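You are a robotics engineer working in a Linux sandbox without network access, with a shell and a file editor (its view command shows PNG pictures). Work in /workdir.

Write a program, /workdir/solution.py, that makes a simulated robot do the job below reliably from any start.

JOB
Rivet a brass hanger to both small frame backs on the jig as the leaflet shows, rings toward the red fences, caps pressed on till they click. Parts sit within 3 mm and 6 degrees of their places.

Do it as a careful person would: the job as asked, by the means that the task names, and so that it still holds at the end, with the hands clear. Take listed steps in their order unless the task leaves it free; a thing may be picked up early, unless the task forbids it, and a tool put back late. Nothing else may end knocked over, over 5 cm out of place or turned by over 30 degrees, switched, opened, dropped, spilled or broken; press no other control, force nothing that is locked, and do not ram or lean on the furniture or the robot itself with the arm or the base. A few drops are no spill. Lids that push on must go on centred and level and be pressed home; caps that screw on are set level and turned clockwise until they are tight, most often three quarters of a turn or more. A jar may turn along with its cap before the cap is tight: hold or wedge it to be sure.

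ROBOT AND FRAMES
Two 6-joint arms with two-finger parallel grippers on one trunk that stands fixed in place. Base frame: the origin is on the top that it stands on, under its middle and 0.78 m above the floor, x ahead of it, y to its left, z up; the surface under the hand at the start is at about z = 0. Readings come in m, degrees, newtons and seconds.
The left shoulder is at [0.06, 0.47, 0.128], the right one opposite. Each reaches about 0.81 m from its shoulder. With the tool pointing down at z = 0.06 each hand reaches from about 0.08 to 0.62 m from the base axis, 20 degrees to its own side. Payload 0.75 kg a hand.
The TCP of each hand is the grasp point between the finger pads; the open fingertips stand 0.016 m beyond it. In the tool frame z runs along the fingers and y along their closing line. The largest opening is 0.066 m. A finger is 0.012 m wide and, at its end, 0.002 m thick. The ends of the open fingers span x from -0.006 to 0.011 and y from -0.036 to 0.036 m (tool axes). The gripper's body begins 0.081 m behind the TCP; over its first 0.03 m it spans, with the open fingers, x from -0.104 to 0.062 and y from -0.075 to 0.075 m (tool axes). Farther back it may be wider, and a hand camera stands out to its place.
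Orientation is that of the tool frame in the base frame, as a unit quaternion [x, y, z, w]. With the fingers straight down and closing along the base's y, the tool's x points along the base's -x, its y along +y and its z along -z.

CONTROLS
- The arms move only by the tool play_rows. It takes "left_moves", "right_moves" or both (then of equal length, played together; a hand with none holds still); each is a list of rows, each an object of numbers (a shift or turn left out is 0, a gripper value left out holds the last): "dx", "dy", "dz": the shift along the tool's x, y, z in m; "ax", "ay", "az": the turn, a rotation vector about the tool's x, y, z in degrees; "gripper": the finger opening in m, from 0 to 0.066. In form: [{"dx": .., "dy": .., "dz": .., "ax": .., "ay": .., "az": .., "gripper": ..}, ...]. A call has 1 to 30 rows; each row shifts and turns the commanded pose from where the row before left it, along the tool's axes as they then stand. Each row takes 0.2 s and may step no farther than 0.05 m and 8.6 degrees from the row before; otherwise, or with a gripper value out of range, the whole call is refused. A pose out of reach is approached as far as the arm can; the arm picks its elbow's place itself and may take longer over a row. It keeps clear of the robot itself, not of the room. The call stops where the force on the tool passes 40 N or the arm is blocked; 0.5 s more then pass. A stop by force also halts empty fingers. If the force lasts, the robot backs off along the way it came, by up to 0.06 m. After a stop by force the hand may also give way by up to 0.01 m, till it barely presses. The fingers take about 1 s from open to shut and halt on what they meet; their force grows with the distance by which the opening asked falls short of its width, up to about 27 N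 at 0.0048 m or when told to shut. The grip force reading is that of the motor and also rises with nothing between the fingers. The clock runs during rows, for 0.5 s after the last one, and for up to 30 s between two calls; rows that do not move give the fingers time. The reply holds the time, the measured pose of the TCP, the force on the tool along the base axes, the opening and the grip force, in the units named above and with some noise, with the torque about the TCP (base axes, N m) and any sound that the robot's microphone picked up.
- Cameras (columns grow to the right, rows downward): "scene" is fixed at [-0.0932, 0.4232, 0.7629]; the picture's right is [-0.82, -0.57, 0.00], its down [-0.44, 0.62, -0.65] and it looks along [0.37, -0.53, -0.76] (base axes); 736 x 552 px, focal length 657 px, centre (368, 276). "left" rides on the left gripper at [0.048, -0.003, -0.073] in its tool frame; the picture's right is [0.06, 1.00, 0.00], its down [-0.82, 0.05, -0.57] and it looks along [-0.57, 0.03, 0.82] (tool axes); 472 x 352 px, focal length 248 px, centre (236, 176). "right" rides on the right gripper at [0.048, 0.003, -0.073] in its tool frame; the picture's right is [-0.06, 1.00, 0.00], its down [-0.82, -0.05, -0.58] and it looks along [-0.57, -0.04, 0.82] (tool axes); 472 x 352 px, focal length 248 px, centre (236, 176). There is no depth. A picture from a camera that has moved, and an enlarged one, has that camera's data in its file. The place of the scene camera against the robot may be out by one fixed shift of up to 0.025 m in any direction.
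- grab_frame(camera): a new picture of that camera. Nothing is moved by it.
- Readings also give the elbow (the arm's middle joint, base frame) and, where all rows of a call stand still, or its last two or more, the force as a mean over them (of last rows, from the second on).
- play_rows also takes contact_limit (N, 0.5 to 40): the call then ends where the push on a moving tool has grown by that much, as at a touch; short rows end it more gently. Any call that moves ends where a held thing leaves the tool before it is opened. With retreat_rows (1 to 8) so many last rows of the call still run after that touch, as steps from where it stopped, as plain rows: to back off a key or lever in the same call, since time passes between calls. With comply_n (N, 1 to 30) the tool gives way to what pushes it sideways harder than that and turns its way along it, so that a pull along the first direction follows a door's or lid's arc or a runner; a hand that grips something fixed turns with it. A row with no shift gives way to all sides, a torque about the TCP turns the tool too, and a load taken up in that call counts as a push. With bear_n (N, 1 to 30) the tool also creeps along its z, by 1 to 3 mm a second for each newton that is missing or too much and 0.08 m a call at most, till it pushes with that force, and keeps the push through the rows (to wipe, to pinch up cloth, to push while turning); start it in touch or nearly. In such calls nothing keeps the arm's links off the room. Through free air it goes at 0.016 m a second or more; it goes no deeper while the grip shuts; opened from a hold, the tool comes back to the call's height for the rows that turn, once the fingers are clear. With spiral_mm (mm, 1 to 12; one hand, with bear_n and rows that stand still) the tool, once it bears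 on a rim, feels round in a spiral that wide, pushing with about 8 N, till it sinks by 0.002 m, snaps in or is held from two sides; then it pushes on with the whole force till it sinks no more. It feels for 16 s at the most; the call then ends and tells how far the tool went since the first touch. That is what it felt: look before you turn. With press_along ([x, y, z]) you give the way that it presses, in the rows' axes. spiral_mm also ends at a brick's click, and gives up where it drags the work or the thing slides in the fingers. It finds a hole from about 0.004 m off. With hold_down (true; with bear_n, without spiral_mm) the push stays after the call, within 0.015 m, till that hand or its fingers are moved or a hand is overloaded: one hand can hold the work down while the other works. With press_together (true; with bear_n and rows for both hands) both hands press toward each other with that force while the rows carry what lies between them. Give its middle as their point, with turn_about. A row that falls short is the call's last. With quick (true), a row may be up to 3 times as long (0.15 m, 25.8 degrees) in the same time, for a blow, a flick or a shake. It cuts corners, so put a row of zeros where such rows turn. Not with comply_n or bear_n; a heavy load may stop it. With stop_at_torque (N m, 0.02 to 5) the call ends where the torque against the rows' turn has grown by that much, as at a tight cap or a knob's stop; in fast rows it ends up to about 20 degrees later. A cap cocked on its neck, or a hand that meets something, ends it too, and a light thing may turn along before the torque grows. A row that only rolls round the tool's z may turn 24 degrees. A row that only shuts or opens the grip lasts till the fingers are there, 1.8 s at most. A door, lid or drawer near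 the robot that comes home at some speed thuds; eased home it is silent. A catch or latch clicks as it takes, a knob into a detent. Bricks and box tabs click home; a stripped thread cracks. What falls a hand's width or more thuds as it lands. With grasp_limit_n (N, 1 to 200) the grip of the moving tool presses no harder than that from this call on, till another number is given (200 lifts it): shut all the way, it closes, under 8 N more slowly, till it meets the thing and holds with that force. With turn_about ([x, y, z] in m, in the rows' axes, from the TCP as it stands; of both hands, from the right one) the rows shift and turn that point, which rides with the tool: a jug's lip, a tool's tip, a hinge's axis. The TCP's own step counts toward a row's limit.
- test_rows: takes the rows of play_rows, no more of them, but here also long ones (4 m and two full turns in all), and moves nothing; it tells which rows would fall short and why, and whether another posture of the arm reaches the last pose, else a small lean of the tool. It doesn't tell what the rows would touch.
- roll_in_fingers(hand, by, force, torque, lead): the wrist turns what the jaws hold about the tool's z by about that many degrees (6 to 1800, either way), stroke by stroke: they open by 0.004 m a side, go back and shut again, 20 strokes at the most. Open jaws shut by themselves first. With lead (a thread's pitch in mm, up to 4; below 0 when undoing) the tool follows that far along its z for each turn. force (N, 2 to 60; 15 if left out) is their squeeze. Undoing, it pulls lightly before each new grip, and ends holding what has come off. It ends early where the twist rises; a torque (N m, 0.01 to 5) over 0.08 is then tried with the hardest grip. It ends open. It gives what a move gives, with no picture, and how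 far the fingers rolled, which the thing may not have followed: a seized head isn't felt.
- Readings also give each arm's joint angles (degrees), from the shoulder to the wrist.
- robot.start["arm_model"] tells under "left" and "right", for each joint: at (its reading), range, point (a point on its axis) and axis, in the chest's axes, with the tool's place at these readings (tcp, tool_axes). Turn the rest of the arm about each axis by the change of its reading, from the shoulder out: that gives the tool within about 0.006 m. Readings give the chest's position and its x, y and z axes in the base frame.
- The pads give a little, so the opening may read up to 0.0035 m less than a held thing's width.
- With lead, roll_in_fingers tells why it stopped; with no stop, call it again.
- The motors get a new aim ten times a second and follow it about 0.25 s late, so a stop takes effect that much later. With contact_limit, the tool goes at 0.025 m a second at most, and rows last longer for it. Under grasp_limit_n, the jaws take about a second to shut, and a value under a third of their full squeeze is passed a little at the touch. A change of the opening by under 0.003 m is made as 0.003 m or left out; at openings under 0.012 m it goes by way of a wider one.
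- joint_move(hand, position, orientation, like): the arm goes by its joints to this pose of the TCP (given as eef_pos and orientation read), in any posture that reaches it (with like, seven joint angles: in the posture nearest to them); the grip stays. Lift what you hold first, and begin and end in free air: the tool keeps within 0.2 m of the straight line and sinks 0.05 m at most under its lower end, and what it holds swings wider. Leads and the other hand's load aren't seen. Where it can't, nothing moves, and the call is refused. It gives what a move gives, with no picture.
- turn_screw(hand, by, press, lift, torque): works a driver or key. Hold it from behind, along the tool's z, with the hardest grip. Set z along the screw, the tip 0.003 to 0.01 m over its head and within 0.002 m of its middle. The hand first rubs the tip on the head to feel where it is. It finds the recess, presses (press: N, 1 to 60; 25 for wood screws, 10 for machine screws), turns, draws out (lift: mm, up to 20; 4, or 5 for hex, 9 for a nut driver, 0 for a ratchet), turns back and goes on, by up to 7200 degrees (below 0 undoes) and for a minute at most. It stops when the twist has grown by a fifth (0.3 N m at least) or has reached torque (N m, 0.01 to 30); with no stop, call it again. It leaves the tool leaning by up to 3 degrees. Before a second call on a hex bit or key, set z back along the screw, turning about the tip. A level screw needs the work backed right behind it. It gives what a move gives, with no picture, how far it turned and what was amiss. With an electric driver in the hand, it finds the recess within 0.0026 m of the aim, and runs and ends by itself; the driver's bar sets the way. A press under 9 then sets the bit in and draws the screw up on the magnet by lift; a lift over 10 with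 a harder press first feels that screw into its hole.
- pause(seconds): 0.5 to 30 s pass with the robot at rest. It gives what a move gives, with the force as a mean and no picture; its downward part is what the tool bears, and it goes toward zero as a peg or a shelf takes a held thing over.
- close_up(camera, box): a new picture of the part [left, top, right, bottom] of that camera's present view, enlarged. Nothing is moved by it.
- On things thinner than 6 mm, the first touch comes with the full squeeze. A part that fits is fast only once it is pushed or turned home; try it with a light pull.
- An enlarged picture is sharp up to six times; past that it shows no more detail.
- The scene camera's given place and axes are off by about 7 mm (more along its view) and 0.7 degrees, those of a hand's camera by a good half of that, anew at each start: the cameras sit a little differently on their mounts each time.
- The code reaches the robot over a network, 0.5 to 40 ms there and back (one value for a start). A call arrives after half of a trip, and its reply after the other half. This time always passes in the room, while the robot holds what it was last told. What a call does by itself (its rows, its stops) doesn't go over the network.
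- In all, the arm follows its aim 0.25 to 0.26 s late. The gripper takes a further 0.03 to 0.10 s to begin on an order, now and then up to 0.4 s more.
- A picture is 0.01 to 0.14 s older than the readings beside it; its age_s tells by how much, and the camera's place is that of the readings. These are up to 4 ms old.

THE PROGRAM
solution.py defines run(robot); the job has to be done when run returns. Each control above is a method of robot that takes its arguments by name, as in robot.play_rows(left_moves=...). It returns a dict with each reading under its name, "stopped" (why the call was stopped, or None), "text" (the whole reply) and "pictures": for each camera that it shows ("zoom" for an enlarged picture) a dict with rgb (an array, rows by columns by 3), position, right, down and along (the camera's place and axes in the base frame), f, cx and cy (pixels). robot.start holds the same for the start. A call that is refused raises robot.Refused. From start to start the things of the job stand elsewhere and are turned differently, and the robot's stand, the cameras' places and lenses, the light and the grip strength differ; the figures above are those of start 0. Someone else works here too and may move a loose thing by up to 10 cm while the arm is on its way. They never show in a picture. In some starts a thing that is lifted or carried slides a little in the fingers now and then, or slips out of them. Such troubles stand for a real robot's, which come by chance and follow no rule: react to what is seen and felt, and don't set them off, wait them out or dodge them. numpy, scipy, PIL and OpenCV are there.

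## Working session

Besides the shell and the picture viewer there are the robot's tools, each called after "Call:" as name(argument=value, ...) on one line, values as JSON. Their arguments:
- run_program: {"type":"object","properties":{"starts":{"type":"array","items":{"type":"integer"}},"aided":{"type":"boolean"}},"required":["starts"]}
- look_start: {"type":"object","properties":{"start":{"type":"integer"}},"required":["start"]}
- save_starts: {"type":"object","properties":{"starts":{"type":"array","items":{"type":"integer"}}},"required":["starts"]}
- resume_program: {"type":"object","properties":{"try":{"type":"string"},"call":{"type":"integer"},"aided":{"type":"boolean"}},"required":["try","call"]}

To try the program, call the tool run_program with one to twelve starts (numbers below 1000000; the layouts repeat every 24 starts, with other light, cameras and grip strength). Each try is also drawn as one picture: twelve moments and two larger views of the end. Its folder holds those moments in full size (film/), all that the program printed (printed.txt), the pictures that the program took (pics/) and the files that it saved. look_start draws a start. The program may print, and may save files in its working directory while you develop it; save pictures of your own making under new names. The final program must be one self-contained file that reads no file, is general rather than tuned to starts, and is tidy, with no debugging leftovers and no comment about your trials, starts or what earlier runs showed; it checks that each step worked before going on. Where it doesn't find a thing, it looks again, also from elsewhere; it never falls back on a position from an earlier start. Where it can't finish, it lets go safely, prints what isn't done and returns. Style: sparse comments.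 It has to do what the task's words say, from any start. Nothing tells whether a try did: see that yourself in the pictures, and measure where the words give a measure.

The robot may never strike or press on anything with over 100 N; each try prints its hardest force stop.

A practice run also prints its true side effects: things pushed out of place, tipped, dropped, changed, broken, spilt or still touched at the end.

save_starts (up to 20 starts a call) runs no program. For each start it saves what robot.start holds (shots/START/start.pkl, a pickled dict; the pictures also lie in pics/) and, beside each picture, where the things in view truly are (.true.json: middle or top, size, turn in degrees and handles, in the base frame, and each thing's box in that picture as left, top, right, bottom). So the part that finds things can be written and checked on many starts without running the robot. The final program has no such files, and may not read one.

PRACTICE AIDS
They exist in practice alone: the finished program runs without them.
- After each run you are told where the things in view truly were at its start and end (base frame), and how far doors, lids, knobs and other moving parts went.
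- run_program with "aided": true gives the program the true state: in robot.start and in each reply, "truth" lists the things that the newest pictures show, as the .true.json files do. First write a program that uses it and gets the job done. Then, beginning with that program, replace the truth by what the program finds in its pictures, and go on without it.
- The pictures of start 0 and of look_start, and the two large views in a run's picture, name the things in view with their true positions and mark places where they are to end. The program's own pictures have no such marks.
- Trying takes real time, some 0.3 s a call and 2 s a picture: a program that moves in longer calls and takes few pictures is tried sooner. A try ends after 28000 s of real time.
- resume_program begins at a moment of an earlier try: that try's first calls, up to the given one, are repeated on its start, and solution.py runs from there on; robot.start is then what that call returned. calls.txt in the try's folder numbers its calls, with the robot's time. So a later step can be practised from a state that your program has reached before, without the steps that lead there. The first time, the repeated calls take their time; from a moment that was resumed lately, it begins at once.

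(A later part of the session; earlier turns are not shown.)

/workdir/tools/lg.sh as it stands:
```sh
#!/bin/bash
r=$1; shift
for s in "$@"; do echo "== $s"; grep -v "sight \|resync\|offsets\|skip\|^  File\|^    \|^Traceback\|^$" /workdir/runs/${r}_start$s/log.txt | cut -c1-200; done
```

```bash
cd /workdir; tools/lg.sh 024 10 | grep -v "identify\|survey" | sed -n 1,75p | cut -c1-170; tools/lg.sh 024 12 | grep -B12 -A8 TROUBLE | cut -c1-170
```

```text
== 10
[35] fingers [-0.19  0.24  0.19]
[60] fingers [-0.18  0.01 -0.89]
[62] ----- set_rivet -1
[83] found [-138.63  -31.22   19.28] 0
[86] pick right rivet 0 75 0 False 17 [ 0.  0. -0.] seen 0.73 [ 0.14 -0.07  0.36]
[88] poise 1 [ 0.41 -0.16 -0.2 ] elbow 108
[89] at [ 0.66 -0.31 -0.7 ]
[91] in hand 0.23 0.0047 [-0.23 -0.2  -0.01] free 0.23 [-0.32 -0.67  1.3 ] [-3.  2. -0.] rivet z19 t0 d1 z20
[93] in hand 0.38 0.0047 [-0.25 -0.33 -0.01] free 0.37 [-0.58 -0.66  1.64] [-1.  4.  0.] rivet z43 t0 d1 z44
[96] target 0.81 [0.2  0.15 0.06]
[97] in hand 0.45 0.0047 [ 0.    0.17 -0.  ] free 0.44 [-0.08 -0.43  1.04] [-2. -3. -0.] rivet z71 t1 d0 z71
[99] poise 0 [ 0.09 -0.18 -0.23] elbow 93
[101] in hand 0.35 0.0047 [1.35 0.48 0.02] free 0.40 [ 0.04 -0.1   1.57] [ 5. -7.  0.] rivet z53 t1 d1 z53
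[101] down [ 0.67  0.14 -1.85] 1.4 [-4.62 -5.94  0.8 ]
[106] inspect rivet 0.81 [1.06 0.26 0.08] [ 0.17 -0.27 -0.  ]
[106] ----- set_rivet 1
[117] found [ 58.3  300.11  19.23] 0
[120] pick left rivet 0 -45 0 False 17 [ 0. -0.  0.] seen 0.01 [ 2.43 -3.32  0.  ]
[120] TROUBLE the rivet is no longer where it was ['set_rivet', 'fetch', 'pick']
[123] inspect rivet 0.26 [-0.73  0.48  0.21] [ 1.17  0.86 -0.  ]
[126] inspect rivet 0.32 [-0.9   0.08  0.13] [-0.02 -1.25  0.  ]
[126] ----- set_rivet 1
[432] back 0.84 [0.87 0.01] [ -0.1  205.14  48.02] -0.0
[436] turned 16 [-0.19 -5.19  6.33] [ 3.42 -5.73  8.69]
[442] back 0.86 [0.89 0.01] [ -4.74 208.93  48.04] 13.5
[447] in [ 0.01 -0.69 -0.16] [ 0.26  0.13 -0.  ] [ 105.6    21.58  141.19  -91.2    81.37 -105.5 ] [-70.  32.  26.]
[466] found [  1.79 250.4   19.29] 0
[470] pick left rivet 0 -90 0 False 17 [-0. -0.  0.] seen 0.66 [-0.04 -0.66 -0.01]
[471] poise 0 [-0.18  0.45  0.16] elbow 115
[472] at [ 0.3  -0.3  -0.34]
[474] in hand 0.46 0.005 [-0.77  0.28  0.01] free 0.47 [-0.01 -0.15 -0.22] [-1. -0.  0.] rivet z19 t0 d0 z19
[476] in hand 0.4 0.005 [-0.02 -0.07  0.03] free 0.43 [ 0.13 -0.43 -0.93] [-0. -0. -0.] rivet z44 t0 d0 z43
[480] poise 1 [-0.04 -0.25  0.63] elbow 133
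[481] aright 0 [-0.07  0.3   0.01] [ 0.33  0.16 -0.58]
[488] back 0.69 [0.84 0.01] [-7.05 61.92 47.93] 0.0
[494] in [ 0.09  0.35 -0.15] [-0.21  0.09  0.16] [  97.74   27.7   124.83 -109.15   71.49 -114.  ] [-70.  32.  26.]
[508] back 0.85 [0.89 0.01] [ -2.59 206.29  48.01] 17.0
[511] found [-69.65 305.    19.27] 0
[514] pick left rivet 0 -60 0 False 17 [ 0. -0.  0.] seen 0.73 [-0.05  0.16 -0.22]
[515] poise 0 [-0.16  0.46 -0.27] elbow 133
[516] at [-0.05  0.06 -0.25]
[518] in hand 0.38 0.0047 [-0.74  0.21  0.01] free 0.38 [0.07 0.02 0.02] [ 0. -0.  0.] rivet z20 t0 d1 z19
[520] in hand 0.36 0.0047 [ 0.05  0.04 -0.02] free 0.37 [-0.42  0.64  1.86] [-1. -0.  0.] rivet z44 t0 d1 z43
[524] target 0.73 [-0.04  0.56  0.  ]
[525] in hand 0.47 0.005 [ 0.54 -0.1   0.04] free 0.49 [ 0.18 -0.35 -0.8 ] [-0.  0.  0.] rivet z64 t1 d1 z64
[529] poise 2 [-0.44  0.04  0.18] elbow 58
[531] in hand 0.47 0.005 [-0.05  0.02  0.01] free 0.46 [0.49 0.47 0.05] [ 1. -2. -0.] rivet z53 t1 d0 z54
[531] down [ 0.05 -0.09 -1.52] 0.1 [-5.95 10.85 -0.8 ]
[536] inspect rivet 0.83 [0.3  0.47 0.12] [-0.28 -0.29  0.  ]
[536] ----- set_back 1
[541] back 0.85 [0.89 0.01] [ -2.43 206.61  48.02] 17.0
[547] tip 0.71 [40.35 64.17 60.5 ]
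[552] in [-0.74  0.65  0.39] [ 0.05  0.08 -0.25] [ 104.97   24.38  133.59  -83.63   84.42 -109.92] [-70.  32.  26.]
[558] held 0.83 0.93 [ 2.63 -1.51 -1.23] [0.28 8.56 0.08] hole [42.36 64.02 75.08]
[561] held 0.83 0.92 [ 0.35  0.27 -0.2 ] [-0.43  7.99  0.26] hole [40.61 64.66 71.18]
[565] poise 2 [ 0.35 -0.19 -0.26] elbow 122
[568] down [-0.65 -0.46 -2.12] stub 0.92 [-0.43 -0.12  0.  ] hole 0.72 [-0.7  -0.47 -2.12]
[578] inspect back 0.71 [-1.51 -1.04  0.03] [ 0.57  0.38 -0.02] 0.92 [39.06 63.53 60.5 ]
[578] ----- set_back -1
[585] back 0.85 [0.86 0.  ] [  -0.02 -204.97   48.04] 180.0
[589] turned 55 [2.11 2.75 4.94] [3.09 4.76 4.27]
[595] back 0.76 [0.   0.86] [   9.29 -211.74   48.04] -130.7
[599] turned 57 [ 4.47 -0.53  6.32] [5.65 4.01 4.74]
[605] back 0.76 [0.01 0.89] [  -2.3  -210.53   48.02] -70.2
[610] turned 54 [2.56 2.27 5.25] [-4.56 -3.07 10.55]
[616] back 0.83 [0.01 0.88] [   1.61 -204.39   47.99] -13.4
[622] tip 0.48 [ 40.53 -63.54  60.5 ]
[627] in [-1.09  0.17  0.63] [0.2  0.26 0.29] [  99.54   22.09  138.46  -61.31   91.47 -106.53] [-70.  -0.  26.]
[633] held 0.73 0.93 [ 6.76  0.86 -1.37] [-0.54  8.29  0.27] hole [ 47.22 -64.87  72.97]
[636] held 0.78 0.94 [ 0.23 -0.28 -0.37] [0.29 7.19 0.56] hole [ 39.22 -60.9   71.99]
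[639] poise 1 [0.17 0.06 0.22] elbow 121
[642] down [-0.58 -0.09 -1.67] stub 0.9 [-1.35  0.23  0.  ] hole 0.9 [-0.96  0.04 -1.68]
[652] inspect back 0.75 [-1.11  1.49 -0.06] [-0.23  0.13 -0.5 ] 0.91 [ 39.5  -63.52  60.5 ]
[652] ----- set_hanger 1
[102] down [ 0.09  0.04 -2.57] 0.0 [-5.74 -6.75 -0.03]
[107] inspect rivet 0.8 [-0.23  0.11  0.19] [ 0.49 -0.21  0.  ]
[107] ----- set_rivet 1
[111] survey left [-200.81  229.98  244.05] 0
[114] identify rivet [0.61 0.25] [-133.94  355.89    7.25] 0 rivet z7 t0 d2
[118] identify rivet [0.68 0.27] [-133.79  354.17    7.31] 0 rivet z7 t0 d2
[118] found [-133.79  354.17    7.31] 0
[121] pick left rivet 0 -90 0 False 17 [-0. -0.  0.] seen 0.72 [0.38 0.12 1.44]
[122] poise 0 [ 0.5  -0.33  0.71] elbow 143
[123] at [-0.15 -0.15 -0.2 ]
[125] in hand 0.18 0.0048 [ 0.3  -1.18 -0.  ] free 0.22 [0.88 0.71 1.16] [ 2. -4.  0.] rivet z7 t0 d1 z9
[127] in hand 0.33 0.0048 [ 0.34  0.08 -0.01] free 0.31 [0.07 0.47 1.45] [-1. -1.  0.] rivet z32 t0 d1 z33
[127] TROUBLE no clear way for the left hand ['set_rivet', 'set_on', 'travel']
[136] inspect rivet 0.31 [-0.54  0.26  0.12] [-0.6  -6.51 -0.01]
[139] inspect rivet 0.32 [-0.45 -0.47  0.13] [-1.76  0.74 -0.02]
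[139] ----- set_rivet 1
[141] survey left [-99.39 174.   254.21] 1
[144] identify rivet [0.55 0.31] [  1.59 203.3   58.25] 0 rivet z58 t0 d1
[147] identify rivet [0.76 0.23] [  1.27 203.65  58.28] 0 rivet z58 t0 d1
[147] found [  1.27 203.65  58.28] 0
[150] pick left rivet 0 -60 12 False 17 [ 0. -0.  0.] seen 0.7 [0.08 0.02 0.28]
```

```bash
cd /workdir; tools/lg.sh 024 4 | grep -B28 -A28 TROUBLE | cut -c1-170
```

```text
[265] held 0.78 0.93 [0.11 0.02 0.18] [-0.2   7.43  0.05] hole [ 39.26 -61.43  72.48]
[270] poise 3 [-0.39 -0.35  0.5 ] elbow 122
[273] down [-0.07  0.12 -1.58] stub 0.88 [ 0.32 -0.55  0.  ] hole 0.77 [ 0.06  0.15 -1.58]
[283] inspect back 0.74 [-1.64  1.54 -0.1 ] [-0.38  0.14 -0.34] 0.91 [ 39.03 -63.55  60.5 ]
[283] ----- set_hanger 1
[288] inspect hanger 0.72 [-0.1   0.2  -0.07] [-0.    0.04  0.  ]
[291] pick left hanger 0 0 0 False 29 [ 0.  0. -0.] seen 0.72 [-0.03  0.13 -0.05]
[294] poise 2 [0.23 0.83 0.62] elbow 124
[295] at [-0.33  1.33 -2.48]
[297] in hand 0.57 0.0173 [ 0.69  0.34 -0.04] free 0.57 [-0.21 -0.06  0.5 ] [-1.  0. -0.] hanger z27 t0 d0 z26
[299] in hand 0.65 0.0173 [ 0.13  0.04 -0.05] free 0.67 [-0.08 -0.04  0.15] [-1. -0. -0.] hanger z27 t0 d1 z49
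[302] target 0.54 [-1.01 -0.06  0.01]
[303] in hand 0.61 0.0173 [ 0.05  0.04 -0.03] free 0.62 [-0.04 -0.04 -0.04] [-1. -0. -0.] hanger z79 t0 d0 z78
[308] poise 3 [-0.15 -0.04  0.66] elbow 55
[310] in hand 0.61 0.0173 [-0.02 -0.14 -0.03] free 0.62 [-0.08 -0.04  0.19] [-1. -0. -0.] hanger z60 t1 d1 z59
[310] down [ 0.45 -0.12 -3.28] 0.1 [-4.98  9.55  0.04]
[313] in hand 0.34 0.0173 [-0.08 -0.14  0.04] free 0.54 [ 1.54  0.45 -4.61] [ 0. -5. -0.] hanger z70 t1 d1 z73
[320] poise 5 [-0.63  0.04 -0.22] elbow 55
[322] in hand 0.27 0.0173 [ 0.75 -0.85  0.01] free 0.58 [ 1.84  0.97 -2.66] [ 1.  0. -0.] hanger z60 t1 d2 z62
[322] down [ 0.15  0.21 -0.34] 1.1 [-5.26  9.24  3.64]
[325] in hand 0.35 0.0173 [ 0.18 -0.04  0.04] free 0.54 [ 0.99  0.49 -3.17] [ 1. -1. -1.] hanger z69 t1 d1 z72
[332] poise 5 [ 0.1  -0.28  0.53] elbow 55
[334] in hand 0.3 0.0173 [-0.25 -0.05  0.05] free 0.50 [ 1.04  0.67 -3.26] [ 6. -2. -1.] hanger z60 t1 d1 z62
[334] down [ 0.64 -0.95 -0.18] 0.3 [-6.87 11.94  5.87]
[337] in hand 0.32 0.0173 [ 0.21 -0.03  0.05] free 0.51 [ 1.49  0.73 -4.67] [ 2. -4. -0.] hanger z69 t1 d1 z71
[341] poise 2 [ 0.38 -0.09 -0.55] elbow 55
[343] in hand 0.22 0.0173 [0.59 0.01 0.  ] free 0.45 [ 1.82  0.67 -3.16] [ 7. -3. -2.] hanger z60 t1 d2 z62
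[343] down [ 0.67 -0.13 -0.04] 0.0 [-6.21 11.11  3.3 ]
[345] TROUBLE the hanger does not go on ['set_hanger', 'set_on']
[354] inspect hanger 0.08 [-0.46 -0.73  1.18] [-0.4   1.73 -0.06]
[357] inspect hanger 0.08 [ 0.23 -0.17  2.63] [ 3.14  2.2  -0.86]
[357] ----- set_hanger 1
[360] inspect hanger 0.12 [-0.44  4.51 -0.01] [ 0.   -0.    0.24]
[362] survey left [-147.42   55.33  245.87] 0
[365] identify hanger [0.61 0.  ] [-23.3   63.09  52.97] 0 hanger z54 t0 d2
[368] identify hanger [0.54 0.  ] [-22.91  61.88  52.97] 0 hanger z54 t0 d1
[371] pick left hanger 0 1 0 False 29 [ 0.  0. -0.] seen 0.65 [-0.16  0.51 -0.02]
[376] poise 4 [-0.95 -0.46  0.1 ] elbow 70
[377] at [-0.13 -0.62  0.5 ]
[379] in hand 0.47 0.0173 [ 0.42  0.33 -0.  ] free 0.49 [-0.11 -0.16 -0.09] [-5.  0.  1.] hanger z54 t0 d1 z53
[381] in hand 0.69 0.0173 [ 0.09  0.04 -0.08] free 0.71 [-0.19 -0.09  0.69] [-1.  0. -1.] hanger z79 t0 d1 z77
[384] target 0.51 [-0.17 -0.61  0.01]
[385] in hand 0.63 0.0173 [ 0.02 -0.02 -0.05] free 0.66 [-0.16 -0.05  0.35] [-1.  1. -0.] hanger z80 t0 d0 z79
[390] poise 3 [-0.25  0.01 -0.63] elbow 54
[392] in hand 0.55 0.0173 [-0.01 -0.05  0.01] free 0.55 [-0.14 -0.03  0.37] [-0.  0. -1.] hanger z58 t2 d0 z57
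[392] down [-0.51 -1.04 -5.84] 0.1 [-6.07 11.32 -1.87]
[397] inspect hanger 0.61 [-0.35 -0.51  0.53] [-0.1   1.96 -2.33]
[397] ----- set_hanger -1
[402] inspect hanger 0.78 [0.17 0.01 0.01] [-0.    0.03 -0.43]
[405] pick right hanger 0 0 0 False 29 [ 0. -0.  0.] seen 0.72 [ 0.13 -0.11  0.61]
[408] poise 2 [-0.24 -0.06 -1.11] elbow 138
[409] at [-0.14  0.65  0.35]
[411] in hand 0.6 0.0173 [-0.22 -0.1   0.05] free 0.60 [ 0.25 -0.02 -0.63] [-0. -0.  0.] hanger z27 t0 d2 z27
[413] in hand 0.67 0.0173 [ 0.13  0.1  -0.  ] free 0.66 [ 0.19 -0.02 -0.34] [-0. -0. -0.] hanger z53 t1 d1 z53
[416] target 0.51 [-0.44  0.14  0.01]
[417] in hand 0.61 0.0173 [ 0.01 -0.05  0.04] free 0.61 [ 0.27  0.05 -0.51] [1. 0. 0.] hanger z78 t0 d1 z77
[422] poise 3 [ 0.1  -0.31  0.15] elbow 90
```

```bash
cd /workdir; tools/lg.sh 024 15 | sed -n '/set_cap/,$p' | grep -v "survey\|identify cap \[0.[01]\|identify cap \[0\. " | cut -c1-170 | head -120
```

```text
[369] ----- set_cap -1
[374] identify cap [0.49 0.27] [ 131.8  -307.08   17.01] 0 cap z17 t0 d7
[378] identify cap [0.47 0.48] [ 131.02 -307.04   17.03] 0 cap z17 t0 d1
[381] identify cap [0.47 0.32] [ 131.36 -306.77   17.03] 0 cap z17 t0 d1
[381] found [ 131.36 -306.77   17.03] 0
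[384] pick right cap 0 -30 0 False 25 [ 0. -0.  0.] seen 0.48 [-0.03 -0.37  0.58]
[387] poise 2 [-0.32 -0.77 -0.9 ] elbow 113
[388] at [ 0.45 -0.1  -0.18]
[390] in hand 0.52 0.0131 [-0.14  0.07 -0.06] free 0.53 [-0.13  0.08  0.4 ] [-0. -0.  0.] cap z17 t0 d1 z18
[392] in hand 0.68 0.0131 [ 0.02  0.03 -0.09] free 0.68 [-0.15  0.09  0.43] [-0. -1. -0.] cap z42 t0 d0 z43
[396] target 0.54 [ 0.72 -0.08  0.  ]
[397] in hand 0.7 0.0131 [ 0.05 -0.01 -0.03] free 0.70 [-0.02  0.02  0.1 ] [ 1. -0.  0.] cap z80 t1 d0 z80
[401] poise 2 [ 0.   -0.35 -0.16] elbow 92
[403] in hand 0.36 0.0128 [ 0.31 -0.02  0.01] free 0.36 [ 0.27  0.25 -0.81] [-2. -1. -0.] cap z62 t29 d1 z61
[403] down [ 1.74  2.93 -4.93] 0.3 [-2.99 -4.41  0.73]
[406] in hand 0.29 0.0128 [0.32 0.08 0.02] free 0.31 [ 0.06 -0.06 -0.38] [-3. -1.  0.] cap z72 t29 d0 z71
[414] poise 6 [-0.14  0.1   0.2 ] elbow 92
[416] in hand 0.35 0.0127 [-0.74  0.17 -0.06] free 0.48 [-0.54 -1.41  1.97] [-4.  2.  1.] cap z61 t21 d1 z60
[416] down [ 0.94  1.39 -5.9 ] 0.8 [-3.54 -5.06  0.11]
[419] in hand 0.3 0.0127 [-0.04 -0.01 -0.01] free 0.35 [-0.59 -1.16  1.83] [-3.  0.  0.] rivet z53 t0 d1 z75
[421] poise 0 [-0.01  0.17  0.77] elbow 92
[423] in hand 0.2 0.0127 [4.48 0.89 0.07] free 0.33 [ 0.12 -0.22  0.75] [-1.  3. -0.] rivet z53 t5 d4 z65
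[423] down [ 0.67  1.33 -0.96] 0.0 [-4.96 -6.37  6.97]
[426] in hand 0.16 0.0127 [ 4.38 -0.11  0.08] free 0.15 [-0.07  0.02  1.79] [-2. -0. -0.] rivet z53 t0 d8 z77
[432] poise 4 [-0.43 -0.01  0.05] elbow 90
[434] in hand 0.14 0.0127 [2.   1.11 0.01] free 0.15 [-0.36 -2.55 -0.35] [-0. -4.  0.] rivet z53 t0 d1 z63
[434] down [ 0.97  1.83 -2.75] 0.0 [-4.73 -5.99  6.86]
[436] TROUBLE the cap does not go on ['set_cap', 'set_on']
[445] inspect cap 0.19 [-4.34  0.38 -0.12] [1.97 1.75 0.  ]
[448] inspect cap 0.2 [-1.24 -0.72 -0.17] [-0.11 -1.5   0.  ]
[448] ----- set_cap -1
[457] identify cap [0.26 0.18] [-20.52 -54.52  58.07] 90 cap z58 t87 d3
[458] identify cap [0.27 0.17] [-20.89 -54.71  58.09] 90 cap z58 t87 d2
[466] identify cap [0.23 0.15] [-20.99 -55.21  58.09] 90 cap z58 t87 d0
[471] identify cap [0.22 0.18] [117.63 -92.06  19.1 ] 90 -
[472] identify cap [0.33 0.19] [ 92.46 -42.64  58.09] 90 -
[475] identify cap [0.25 0.15] [105.41 -35.16  25.09] 90 -
[478] identify cap [0.2  0.13] [ 98.46 -33.55  25.11] 90 -
[497] identify cap [0.21 0.14] [  41.82 -181.09   19.1 ] 90 -
[518] identify cap [0.2  0.15] [ -98.08 -116.77   25.1 ] 90 -
[528] identify cap [0.2  0.14] [ -40.35 -224.72   55.1 ] 90 -
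[529] identify cap [0.21 0.14] [ -70.04 -224.98   19.1 ] 90 -
[542] identify cap [0.21 0.18] [107.3 -31.3  25.1] 90 -
[543] identify cap [0.2  0.18] [114.47 -28.96  19.1 ] 90 -
[545] identify cap [0.24 0.34] [ 38.35 -64.74  56.  ] 180 rivet z53 t0 d2
[557] identify cap [0.22 0.19] [-107.32  -92.82   25.1 ] 90 -
[575] identify cap [0.21 0.18] [  69.32 -377.09    7.1 ] 90 -
[576] identify cap [0.22 0.15] [  52.21 -385.5     7.1 ] 90 -
[579] identify cap [0.2  0.13] [  68.68 -396.12    7.1 ] 90 -
[580] identify cap [0.32 0.22] [  53.23 -482.44    7.1 ] 90 -
[587] identify cap [0.2  0.18] [  51.93 -472.59    7.1 ] 90 -
[596] identify cap [0.22 0.25] [ 36.58 -59.31  58.1 ] 90 rivet z53 t0 d6
[597] identify cap [0.23 0.21] [ 67.76 -54.6   58.1 ] 90 hanger z78 t3 d8
[598] identify cap [0.23 0.19] [ 67.73 -54.36  58.1 ] 90 hanger z78 t3 d8
[599] identify cap [0.22 0.18] [90.91 43.63 58.1 ] 90 -
[602] identify cap [0.23 0.18] [94.23 85.93 55.1 ] 90 -
[605] identify cap [0.2  0.23] [108.62 -87.48  19.1 ] 90 hanger z78 t3 d12
[608] identify cap [0.22 0.17] [ 68.15 -56.23  58.1 ] 90 hanger z78 t3 d12
[624] identify cap [0.21 0.17] [  46.53 -222.26   55.1 ] 90 -
[627] identify cap [0.21 0.15] [  47.51 -224.68   55.1 ] 90 -
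[654] identify cap [0.2  0.14] [ -88.79 -100.92   25.1 ] 90 -
[663] identify cap [0.2  0.14] [ -77.09 -104.9    25.1 ] 90 -
[682] identify cap [0.21 0.2 ] [66.72 68.81 58.1 ] 90 -
[683] identify cap [0.2  0.13] [88.68 48.1  58.1 ] 90 -
[688] identify cap [0.2  0.15] [-98.25 117.81  25.1 ] 90 -
[704] identify cap [0.2  0.13] [148.1  15.4   7.1] 90 -
[707] identify cap [0.21 0.16] [148.13   2.37   7.1 ] 90 -
[741] identify cap [0.26 0.17] [ -22.81 -302.43   19.09] 90 -
[753] identify cap [0.2  0.17] [  50.5 -368.8    7.1] 90 -
[764] identify cap [0.2  0.14] [  51.03 -370.62    7.1 ] 90 -
[794] identify cap [0.33 0.24] [160.7   63.74   7.1 ] 90 -
[796] identify cap [0.31 0.11] [-20.65 -54.82  58.08] 90 cap z73 t61 d9
[802] identify cap [0.2 0.2] [-190.89 -525.61    7.1 ] 90 -
[805] identify cap [0.21 0.12] [-130.64 -331.53   19.1 ] 90 -
[826] identify cap [0.22 0.16] [  46.91 -189.39   55.1 ] 90 -
[834] identify cap [0.38 0.18] [-20.85 -56.04  58.09] 90 cap z58 t87 d3
[841] identify cap [0.21 0.14] [-20.8  -55.23  58.09] 90 cap z58 t87 d1
[863] identify cap [0.2  0.16] [ -48.68 -214.33   19.1 ] 90 -
[871] identify cap [0.25 0.15] [ 91.87 -42.35  58.1 ] 90 -
[880] identify cap [0.28 0.14] [104.95 -36.09  25.08] 90 -
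[880] found [104.95 -36.09  25.08] 90
[886] pick right cap 90 -150 25 True 19 [ 2.17  1.25 -0.  ] seen 0.14 [-5.86 -5.01 -0.  ]
[886] TROUBLE the cap is no longer where it was ['set_cap', 'fetch', 'pick']
[892] inspect cap 0.18 [-4.69  0.31 -0.29] [2.77 3.22 0.01]
[895] inspect cap 0.23 [-1.65 -1.69 -0.09] [-1.85 -3.64  0.03]
[895] ----- set_cap -1
[901] identify cap [0.22 0.13] [ 94.22 -39.68  25.1 ] 90 -
[912] identify cap [0.22 0.18] [ 92.92 -84.59  58.1 ] 90 -
[913] identify cap [0.32 0.19] [ 93.85 -41.88  58.09] 90 -
[921] identify cap [0.29 0.16] [104.97 -36.55  25.09] 90 -
[921] found [104.97 -36.55  25.09] 90
[925] pick right cap 90 -150 25 True 19 [ 2.17  1.23 -0.  ] seen 0.12 [-8.04 -5.76  0.01]
[925] TROUBLE the cap is no longer where it was ['set_cap', 'fetch', 'pick']
[931] inspect cap 0.18 [-4.6  -0.56 -0.17] [ 0.62  2.22 -0.  ]
[934] inspect cap 0.25 [-1.16 -0.91 -0.04] [-1.48 -5.08 -0.01]
[934] ----- set_cap -1
[940] identify cap [0.21 0.13] [ 94.42 -39.55  25.1 ] 90 -
[941] identify cap [0.2  0.15] [148.52  11.75   7.1 ] 90 -
[951] identify cap [0.33 0.18] [ 93.5  -42.17  58.09] 90 -
[952] identify cap [0.32 0.19] [ 95.94 -86.32  55.09] 90 -
[960] identify cap [0.28 0.16] [104.57 -36.99  25.09] 90 -
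[960] found [104.57 -36.99  25.09] 90
[964] pick right cap 90 -150 25 True 19 [ 2.18  1.23 -0.  ] seen 0.13 [-7.29 -5.55  0.01]
[964] TROUBLE the cap is no longer where it was ['set_cap', 'fetch', 'pick']
[970] inspect cap 0.18 [-4.68 -0.03 -0.09] [ 1.61  1.52 -0.01]
[973] inspect cap 0.23 [-1.78 -1.15 -0.2 ] [ 0.59 -2.49 -0.  ]
[973] ----- set_cap -1
[980] identify cap [0.21 0.18] [148.53  -2.44   7.1 ] 90 -
[981] identify cap [0.21 0.14] [ 94.48 -92.23  25.09] 90 -
[990] identify cap [0.33 0.18] [ 95.77 -86.23  55.09] 90 -
[1002] identify cap [0.25 0.12] [-21.44 -55.5   58.11] 90 -
[1006] identify cap [0.22 0.17] [-21.21 -55.35  58.11] 90 cap z58 t87 d1
[1009] identify cap [0.32 0.13] [-21.07 -55.4   58.11] 90 cap z58 t87 d1
[1009] found [-21.07 -55.4   58.11] 90
[1014] pick right cap 90 64 40 False 25 [ 0.  0. -0.] seen 0.31 [-0.9   0.09  0.01]
[1018] poise 3 [ 0.02 -0.76  1.3 ] elbow 62
[1019] at [ 0.7   0.28 -0.16]
[1021] in hand 0.43 0.0127 [ 0.01  0.75 -0.03] free 0.77 [0.93 0.2  0.7 ] [ 4. -2.  1.] cap z58 t86 d1 z58
[1023] in hand 0.47 0.0127 [ 0.02 -0.05 -0.01] free 0.48 [-0.06  0.41  0.85] [ 1. -1. -1.] cap z58 t86 d1 z80
[1027] poise 0 [0.19 0.79 1.13] elbow 108
```

```bash
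cd /workdir && wc -l dev/*.py solution.py && cat tools/mk.sh && cat dev/geo.py dev/const.py dev/dbg.py
```

```text
   298 dev/arm.py
    44 dev/arm0.py
   188 dev/backs.py
    46 dev/base0.py
    10 dev/const.py
    62 dev/dbg.py
   125 dev/geo.py
   238 dev/job.py
   163 dev/plan.py
   103 dev/search.py
    52 dev/setup.py
   180 dev/shapes.py
   251 dev/small.py
   140 dev/vis.py
    37 dev/x1.py
    24 dev/x2.py
    31 dev/x3.py
    31 dev/x4.py
    57 dev/x5.py
    50 dev/x6.py
    17 dev/x7.py
  1810 solution.py
  3957 total
#!/bin/bash
cd /workdir/dev; cat geo.py const.py dbg.py arm.py vis.py shapes.py plan.py setup.py small.py search.py backs.py job.py "$@" > ../solution.py; python3 -m py_compile ../solution.py
import copy
import itertools

import cv2
import numpy as np
from scipy.optimize import least_squares
from scipy.spatial.transform import Rotation

X, Y, Z = np.eye(3)


def vec(*a):
    return np.array(a, float)


def unit(v):
    return v / np.linalg.norm(v, axis=-1, keepdims=True)


def rot(v):
    return Rotation.from_rotvec(v).as_matrix()


def turn(axis, degrees):
    return rot(np.radians(degrees) * np.asarray(axis, float))


def rotvec(R):
    return Rotation.from_matrix(R).as_rotvec()


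def pose(R, p):
    T = np.eye(4)
    T[:3, :3], T[:3, 3] = R, p
    return T


def spot(*P):
    return pose(np.eye(3), P)


def inv(T):
    return pose(T[:3, :3].T, -T[:3, :3].T @ T[:3, 3])


def apply(T, P):
    return np.asarray(P) @ T[:3, :3].T + T[:3, 3]


def nudge(x):
    return pose(rot(x[3:6]), x[:3])


def box_points(lo, hi, step):
    axes = [np.linspace(a, b, 2 + int((b - a) / step)) for a, b in zip(lo, hi)]
    P = np.stack(np.meshgrid(*axes), -1).reshape(-1, 3)
    return P[np.any((P == lo) | (P == hi), 1)]


class View:
    """A picture with its camera pose T (camera to base frame)."""

    def __init__(self, picture):
        axes = np.column_stack([picture[k] for k in ("right", "down", "along")])
        u, _, vt = np.linalg.svd(axes)
        self.T = pose(u @ vt, picture["position"])
        self.f = picture["f"]
        self.c = vec(picture["cx"] - 0.5, picture["cy"] - 0.5)
        self.rgb = np.asarray(picture["rgb"], np.float32)
        self.size, self.fingers = vec(*self.rgb.shape[1::-1]), []

    def pixel(self, C):
        return self.c + self.f * C[..., :2] / np.maximum(C[..., 2:], 1e-3)

    def project(self, P):
        return self.pixel(apply(inv(self.T), P))

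    def ray(self, uv):
        d = (np.asarray(uv, float) - self.c) / self.f
        return np.concatenate([d, np.ones_like(d[..., :1])], -1) @ self.T[:3, :3].T

    def on_level(self, uv, z):
        d = self.ray(uv)
        return self.T[:3, 3] + d * (z - self.T[2, 3]) / d[..., 2:]

    def clear(self, margin):
        """1 where the picture is at least margin pixels away from the fingers."""
        mask = np.ones(self.rgb.shape[:2], np.uint8)
        for finger in self.fingers:
            hull = cv2.convexHull(np.clip(self.pixel(finger), -2e4, 2e4).round().astype(np.int32))
            cv2.fillConvexPoly(mask, hull, 0)
        return cv2.erode(mask, np.ones((2 * int(margin) + 3,) * 2, np.uint8)).astype(np.float32)

    def inside(self, uv, margin=2):
        return np.all((uv > margin) & (uv < self.size - 1 - margin), -1)


def sample(image, uv):
    flat = np.asarray(uv, np.float32).reshape(-1, 2)
    pad = -len(flat) % 1024
    grid = np.vstack([flat, np.zeros((pad, 2), np.float32)]).reshape(-1, 1024, 2)
    out = cv2.remap(image, grid, None, cv2.INTER_LINEAR, borderMode=cv2.BORDER_REPLICATE)
    return out.reshape((-1,) + image.shape[2:])[:len(flat)].reshape(uv.shape[:-1] + image.shape[2:])


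def edge(points, tangents, colour):
    """Rows of point, tangent and the way the colour changes toward the tangent's left (zero: any way)."""
    return np.hstack([points, np.broadcast_to(tangents, points.shape), np.broadcast_to(colour, points.shape)])


def segment(a, b, step=0.005, colour=0):
    a, b = np.asarray(a, float), np.asarray(b, float)
    n = max(2, int(np.linalg.norm(b - a) / step))
    return edge(a + (np.arange(n)[:, None] + 0.5) / n * (b - a), unit(b - a), colour)


def rectangle(x0, x1, y0, y1, z, step=0.005, colour=0):
    c = [(x0, y0, z), (x1, y0, z), (x1, y1, z), (x0, y1, z)]
    return np.vstack([segment(c[i], c[(i + 1) % 4], step, colour) for i in range(4)])


def circle(centre, radius, n=24, colour=0):
    a = np.arange(n) * 2 * np.pi / n
    out = np.column_stack([np.cos(a), np.sin(a), 0 * a])
    return edge(centre + radius * out, np.cross(Z, out), colour)

# Lengths in metres. The working frame has its origin on the table under the jig's middle, x toward the fences.
BOARD_Z, ANVIL_Z, ANVIL_Y, ANVIL_HALF = 0.012, 0.048, 0.064, 0.028
POCKET_X, POCKET_R, BACK_Z, TIP_Z = 0.04, 0.0078, 0.051, 0.0605
STAND_Y, POST_Y, POST_Z, PEG_X = 0.205, 0.302, 0.024, -0.018
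FLOORS = (-0.007, 0, BOARD_Z, 0.018, ANVIL_Z, BACK_Z)
TIP = vec(0.003, 0, 0.016)
STEEL, RED, WOOD = unit(vec((-0.6, 0.3, 1), (1, -0.7, -0.3), (1, -0.25, -0.4)))
OPEN, SPARE = 0.066, 0.011
JOINT_STIFFNESS = vec(43, 265, 227, 10.4, 37, 10.4)


import pickle, time, traceback
np.set_printoptions(precision=2, suppress=True, linewidth=200)
LOGFILE, RECORD = [], []
def log(*a):
    if not LOGFILE: LOGFILE.append(open('log.txt', 'w'))
    print(f"[{len(RECORD)}]", *a, file=LOGFILE[0], flush=True)


class Recorder:
    def __init__(self, robot):
        self.robot, self.start, self.Refused, self.truth = robot, robot.start, robot.Refused, robot.start.get("truth")
        self.file, self.seen = open("record.pkl", "wb"), {}
        pickle.dump(robot.start, self.file)

    def __getattr__(self, name):
        def call(**k):
            reply = getattr(self.robot, name)(**k)
            RECORD.append(name)
            light = dict(reply, pictures={n: dict(p, rgb=None) for n, p in (reply.get("pictures") or {}).items()})
            pickle.dump((name, k, light), self.file); self.file.flush()
            self.truth = reply.get("truth") or self.truth
            for o in reply.get("truth") or []:
                self.seen = {k: v for k, v in self.seen.items() if k[0] != o["name"] or np.linalg.norm(np.subtract(k[1], o["centre"])) > 0.01}
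                self.seen[o["name"], tuple(o["centre"])] = o
            if reply.get("stopped") or reply.get("heard"):
                log("REPLY", reply.get("stopped"), reply.get("heard"))
            return reply
        return call


def keep(name, thing):
    with open("kept.pkl", "ab") as f:
        pickle.dump((len(RECORD), name, thing), f)


def keep_view(name, view, extra=None):
    keep(name, (dict(vars(view), rgb=cv2.imencode('.png', view.rgb.astype(np.uint8))[1]), extra))


KNOWN = {}
def true_things(robot, *names):
    jig = np.array([o for o in robot.start["truth"] if o["name"] == "riveting jig"][0]["centre"]) * (1, 1, 0)
    for o in robot.start["truth"] * (not KNOWN) + robot.truth:
        KNOWN[o["name"], tuple(np.round(o["centre"], 2))] = o
    return [(o, np.array(o["centre"]) - jig) for o in KNOWN.values() if o["name"] in names]


SEEN = {}
def truth_near(robot, C):
    if not robot.start.get("truth"):
        return ""
    jig = np.array([o for o in robot.start["truth"] if o["name"] == "riveting jig"][0]["centre"]) * (1, 1, 0)
    things = [(np.linalg.norm((np.array(o["centre"]) - jig - C)[:2]), o) for o in robot.seen.values() if o["name"] in ("press rivet", "rivet cap", "brass hanger")]
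    d, o = min(things, key=lambda t: t[0], default=(1, None))
    return f"{o['name'].split()[1]} z{o['centre'][2] * 1e3:.0f} t{o['tilt']} d{d * 1e3:.0f}" if d < 0.015 else "-"


def diagnose(arm, view, shape, T):
    score, F = recognise(view, shape, [T], 0.003, FREE)
    return f"free {score:.2f} {gap(T, F)[:3] * 1e3} {np.degrees(gap(T, F)[3:]).round()} {truth_near(arm.robot, apply(T, shape.middle))} z{apply(T, shape.middle)[2] * 1e3:.0f}"
```

```bash
cd /workdir && cat dev/arm.py
```

```text
class Trouble(Exception):
    """A step did not work out."""


def gap(A, B):
    return np.concatenate([B[:3, 3] - A[:3, 3], rotvec(B[:3, :3] @ A[:3, :3].T)])


def between(A, B, step, swing):
    e = gap(A, B)
    n = int(max(1, np.ceil(np.linalg.norm(e[:3]) / step), np.ceil(np.linalg.norm(e[3:]) / swing)))
    return [pose(rot(t * e[3:]) @ A[:3, :3], A[:3, 3] + t * e[:3]) for t in np.arange(1, n + 1) / n]


def shifted(T, d):
    return pose(T[:3, :3], T[:3, 3] + d)


def tip_at(R, P, point=TIP):
    return pose(R, P - R @ point)


def facing(yaw, lean=0.0, roll=0.0):
    """Tool axes: down, leaning by so many degrees toward the heading yaw, rolled about the fingers."""
    return turn(Z, yaw) @ turn(Y, 180 - lean) @ turn(Z, roll)


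class Kinematics:
    def __init__(self, start, side):
        model = start["arm_model"][side]
        self.used = [i for i, (lo, hi) in enumerate(model["range"]) if hi > lo]
        chest = pose(np.eye(3), start["chest position"])
        self.at = np.radians(model["at"])[self.used]
        self.limits = np.radians(model["range"])[self.used]
        self.axes = unit(np.array(model["axis"])[self.used])
        self.points = apply(chest, np.array(model["point"])[self.used])
        u, _, vt = np.linalg.svd(np.array(model["tool_axes"]).T)
        self.tool = chest @ pose(u @ vt, model["tcp"])
        self.skew = np.array([np.cross(np.eye(3), a) for a in self.axes])

    def chain(self, q):
        R, p, axes, points = np.eye(3), np.zeros(3), [], []
        for a, c, K, d in zip(self.axes, self.points, self.skew, q - self.at):
            axes.append(R @ a)
            points.append(R @ c + p)
            R = R @ (np.eye(3) + np.sin(d) * K + (1 - np.cos(d)) * K @ K)
            p = points[-1] - R @ c
        return np.array(axes), np.array(points), pose(R, p) @ self.tool

    def forward(self, q):
        return self.chain(q)[2]

    def jacobian(self, q):
        axes, points, T = self.chain(q)
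        return np.vstack([np.cross(axes, T[:3, 3] - points).T, axes.T]), T

    def inverse(self, T, q):
        for _ in range(40):
            J, now = self.jacobian(q)
            e = gap(now, T)
            if np.abs(e).max() < 1e-6:
                return q
            step = np.linalg.solve(J.T @ J + 1e-6 * np.eye(6), J.T @ e)
            q = q + step * min(1, 0.4 / np.abs(step).max())
        return None

    def allows(self, q, margin=0.05):
        return bool(np.all((q > self.limits[:, 0] + margin) & (q < self.limits[:, 1] - margin)))


class Arm:
    """One arm, in the frame of the jig. Its joints stick, so commands lead by a learnt dead band."""

    def __init__(self, robot, side):
        self.robot, self.side = robot, side
        self.sign = 1 if side == "left" else -1
        self.kin = Kinematics(robot.start, side)
        self.base = self.stand = np.eye(4)
        self.pair, self.held, self.clicks = [self], None, 0
        self.offsets, self.errors, self.sightings = np.zeros(6), np.zeros(18), []
        self.read(robot.start)
        self.aim = self.kin.forward(self.q)
        self.lens = View(robot.start["pictures"][side])
        self.mount = self.given_mount = inv(self.aim) @ self.lens.T
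        self.band = np.radians([0.1, 0.5, 0.25, 0.1, 0.1, 0.1])
        self.doubt = np.array([np.diag(np.radians([0.3, b]) ** 2) for b in (0.05, 0.2, 0.1, 0.05, 0.05, 0.05)])

    def read(self, reply):
        get = lambda name: reply[f"{self.side}_{name}"]
        q = np.radians(get("joint angles"))[self.kin.used]
        J, T = self.kin.jacobian(q)
        e = gap(T, pose(Rotation.from_quat(get("orientation")).as_matrix(), get("eef_pos")))
        weight = vec(15, 15, 15, 1, 1, 1)
        A = np.vstack([J * weight[:, None], np.eye(6)])
        self.q = q + np.linalg.lstsq(A, np.r_[e * weight, np.zeros(6)], rcond=None)[0]
        self.force = np.array(reply.get(f"{self.side}_mean force", get("force")))
        self.width = get("gripper_width")
        self.clicks += any(sound in str(reply.get("heard")) for sound in ("snap", "click"))

    def call(self, control, **options):
        try:
            return getattr(self.robot, control)(**options)
        except self.robot.Refused as refusal:
            raise Trouble(f"the robot refused: {refusal}") from refusal

    def play(self, rows, **options):
        """Both arms take in the reply, for an idle arm creeps too."""
        reply = self.call("play_rows", **{f"{self.side}_moves": rows}, **options)
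        for arm in self.pair:
            arm.read(reply)
        return reply

    def tool(self, q=None):
        return self.base @ self.kin.forward((self.q if q is None else q) + self.offsets)

    def solve(self, T, near=None):
        q = self.kin.inverse(inv(self.base) @ T, (self.q if near is None else near) + self.offsets)
        return q - self.offsets if q is not None and self.kin.allows(q - self.offsets) else None

    def posture(self, T):
        """The joint angles for a pose, with the elbow up and the wrist bent away from its dead centre."""
        local = inv(self.base) @ T
        wrist = apply(local, (0, 0, -0.2)) - self.kin.points[0]
        heading = -self.sign * np.arctan2(wrist[1], wrist[0])
        for roll in (0, 1.5, -1.5):
            q = self.kin.inverse(local, vec(heading, 0.1, 1.4, roll, 1.4, 0))
            if q is not None:
                q = (q + np.pi) % (2 * np.pi) - np.pi
                if q[4] < 0:
                    q[3:] = q[3] - np.copysign(np.pi, q[3]), -q[4], q[5] - np.copysign(np.pi, q[5])
                if self.kin.allows(q - self.offsets, 0.09) and q[4] > 0.25:
                    return q - self.offsets
        return None

    def rise(self, q, by):
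        path = [q]
        for P in between(self.tool(q), shifted(self.tool(q), by * Z), 0.02, 1) if by > 0 else []:
            q = self.solve(P, q)
            if q is None or q[4] < 0.15:
                break
            path.append(q)
        return path

    def rows(self, poses):
        steps = [inv(A) @ B for A, B in zip([self.aim] + poses, poses)]
        values = [np.r_[D[:3, 3], np.degrees(rotvec(D[:3, :3]))].round(8).tolist() for D in steps]
        return [dict(zip(("dx", "dy", "dz", "ax", "ay", "az"), row)) for row in values]

    def can(self, path, onward):
        """Whether the robot itself would let the arm run through these joint positions, with leeway at the onward ones."""
        leeway = [shifted(self.kin.forward(q), 0.006 * (d - Z / 2)) for q in onward for d in (X, Y, -X, -Y)]
        poses = [self.kin.forward(q) for q in path[::-1][::1 + len(path) // (30 - len(leeway))][::-1]] + leeway
        text = self.call("test_rows", **{f"{self.side}_moves": self.rows(poses)})["text"]
        keep("can", text)
        return "every row is in reach" in text

    def send(self, aims, grip=None):
        """Play joint aims; gives why the arm stopped short, if it did."""
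        poses = [self.aim]
        for q in aims:
            poses += between(poses[-1], self.kin.forward(q), 0.048, 0.145)
        for i in range(1, len(poses), 30):
            rows = self.rows(poses[i:i + 30])
            if grip is not None:
                rows[0]["gripper"] = float(grip)
            reply = self.play(rows)
            self.aim = poses[i:i + 30][-1]
            stop = reply["stopped"] or "out of reach" * ("out of reach" in reply["text"])
            if stop:
                self.aim = self.kin.forward(self.q)
                self.doubt[:, 0, 0] += np.radians(1) ** 2
                return stop
        return None

    def follow(self, path, grip=None, free=True):
        """Run through joint positions; free says that nothing is touched, so the miss is all friction."""
        start = last = self.q
        before = ([start] + path)[-2]
        if np.abs(path[-1] - before).max() > 0.03:
            path = path[:-1] + [before + t * (path[-1] - before) for t in (0.6, 0.9, 1)]
        aims, way = [], np.zeros(6)
        for q in path:
            moving = np.abs(q - last) > 1e-4
            way = np.where(moving, np.sign(q - last), way)
            last = np.where(moving, q, last)
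            aims.append(q + way * self.band)
        stop = self.send(aims + [aims[-1]] * 3, grip)
        if stop:
            raise Trouble(f"the {self.side} arm was stopped: {stop}")
        if free and self.force[2] > 15:
            self.doubt[:, 0, 0] += np.radians(1) ** 2
            raise Trouble(f"the {self.side} hand has come down on something")
        if free:
            self.learn(start, path[-1], way)

    def learn(self, start, goal, way):
        """Share the miss between the dead band and an error in the pose taken to be commanded."""
        miss, drift = goal - self.q, np.zeros(6)
        keep("learn", (self.side, start, goal, self.q, way, self.band.copy()))
        if np.abs(miss).max() > 0.015:
            log("resync", self.side, np.degrees(miss))
            self.doubt[:, 0, 0] += miss ** 2
        self.doubt[:, 0, 0] += (0.01 * np.linalg.norm(goal - start)) ** 2 + np.radians(0.05) ** 2
        self.doubt[:, 1, 1] += np.radians(0.005) ** 2
        for j in np.flatnonzero(way):
            h = vec(1, way[j])
            gain = self.doubt[j] @ h / (h @ self.doubt[j] @ h + np.radians(0.08) ** 2)
            drift[j] = gain[0] * miss[j]
            self.band[j] = np.clip(self.band[j] + gain[1] * miss[j], 0, 0.03)
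            self.doubt[j] -= np.outer(gain, h @ self.doubt[j])
        self.aim = self.kin.forward(self.kin.inverse(self.aim, goal) - drift)

    def line(self, T, step=0.03, start=None):
        q = self.q if start is None else start
        path = []
        for P in between(self.tool(q), T, step, 4 * step + 0.01):
            q = self.solve(P, q)
            if q is None:
                raise Trouble(f"the {self.side} arm cannot reach")
            path.append(q)
        return path

    def move(self, T, step=0.03, grip=None, free=True):
        self.follow(self.line(T, step), grip, free)

    def poise(self, T, point, above, within, sway=2):
        """Hover with a point of the tool right over where T has it; gives the joints as a function of that height.

        Small steps and reversals stick, so each try is a hop along a slope on which every joint keeps moving.
        """
        goal, P = self.line(T)[-1], apply(T, point)
        joints = lambda axis, h: self.solve(tip_at(turn(axis, sway * h / 0.008) @ T[:3, :3], P + h * Z, point), goal)
        ends = [(joints(axis, 0.008), joints(axis, -0.008)) for axis in unit(box_points(-np.ones(3), np.ones(3), 1.1))]
        curves = [((a - b) / 0.016, (a + b - 2 * goal) / 2 / 0.008 ** 2) for a, b in ends if a is not None and b is not None]
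        if not curves:
            raise Trouble(f"the {self.side} arm cannot reach")
        slope, bend = max(curves, key=lambda c: np.min(np.abs(c[0] / self.band.clip(0.002))[:5]))
        at = lambda height: goal + height * slope + height ** 2 * bend
        for k in range(12):
            self.follow([at(above + 0.007)] * 2 + [at(above)])
            miss = apply(self.tool(), point) - P - above * Z
            if np.linalg.norm(miss * (1, 1, 0.5)) < within * (1 + k / 10):
                break
        log("poise", k, miss * 1e3, "elbow", round(np.degrees(goal[2])))
        return at

    def press(self, point, force):
        """Bear straight down with a point of the tool: each soft joint is led by its share of the load."""
        J, T = self.kin.jacobian(self.q)
        down = -force * inv(self.base)[:3, 2]
        lead = J.T @ np.r_[down, np.cross(T[:3, :3] @ point, down)] / JOINT_STIFFNESS
        return self.send([self.q + lead] * 4)

    def grip(self, width, limit=200):
        self.play([{"gripper": float(width)}, {}, {}], grasp_limit_n=limit)
        return self.width

    def view(self, picture):
        view = View(picture)
        view.T = self.tool() @ self.mount
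        view.fingers = np.split(apply(inv(self.mount), finger_points(self.width)), 2)
        return view

    def look(self):
        return self.view(self.call("grab_frame", camera=self.side)["pictures"][self.side])

    def zoom(self, P, radius):
        """An enlarged picture round a point."""
        C = apply(inv(self.tool() @ self.mount), P)
        size = self.lens.size
        half = np.clip(radius * self.lens.f / C[2], size[1] / 12, size[1] / 2) * size / size[1]
        middle = np.clip(self.lens.pixel(C), half, size - half)
        return self.enlarge(np.r_[middle - half, middle + half])

    def enlarge(self, box):
        box = np.round(box).astype(int).tolist()
        return self.view(self.call("close_up", camera=self.side, box=box)["pictures"]["zoom"])

    def calibrate(self, camera, information, q=None):
        """Add a sighting of the camera's true pose, at joints q or else in the tool's frame, and refit the arm."""
        floor = np.diag(vec(2e-4, 2e-4, 2e-4, 1e-3, 1e-3, 1e-3) ** 2)
        weight = np.linalg.cholesky(np.linalg.inv(np.linalg.inv(information) + floor)).T
        self.sightings.append((q, camera, weight))
        spread = np.r_[0.01, 0.01, 0.01, 0.05, 0.05, 0.05, [0.004] * 3, [0.007] * 3, 0.02, 0.02, 0.003, 0.01, 0.01, 0.03]

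        def misfit(x):
            self.offsets, self.mount, self.base = x[:6], self.given_mount @ nudge(x[6:12]), self.stand @ nudge(x[12:])
            out = [x / spread]
            for joints, seen, w in self.sightings:
                D = inv(seen) @ (self.mount if joints is None else self.tool(joints) @ self.mount)
                out.append(w @ np.r_[D[:3, 3], rotvec(D[:3, :3])])
            return np.concatenate(out)

        self.errors = least_squares(misfit, self.errors, loss="soft_l1", f_scale=2, x_scale=spread).x
        log("sight", self.side, "miss", round(np.linalg.norm(misfit(self.errors)[-6:]), 1))
        misfit(self.errors)
```

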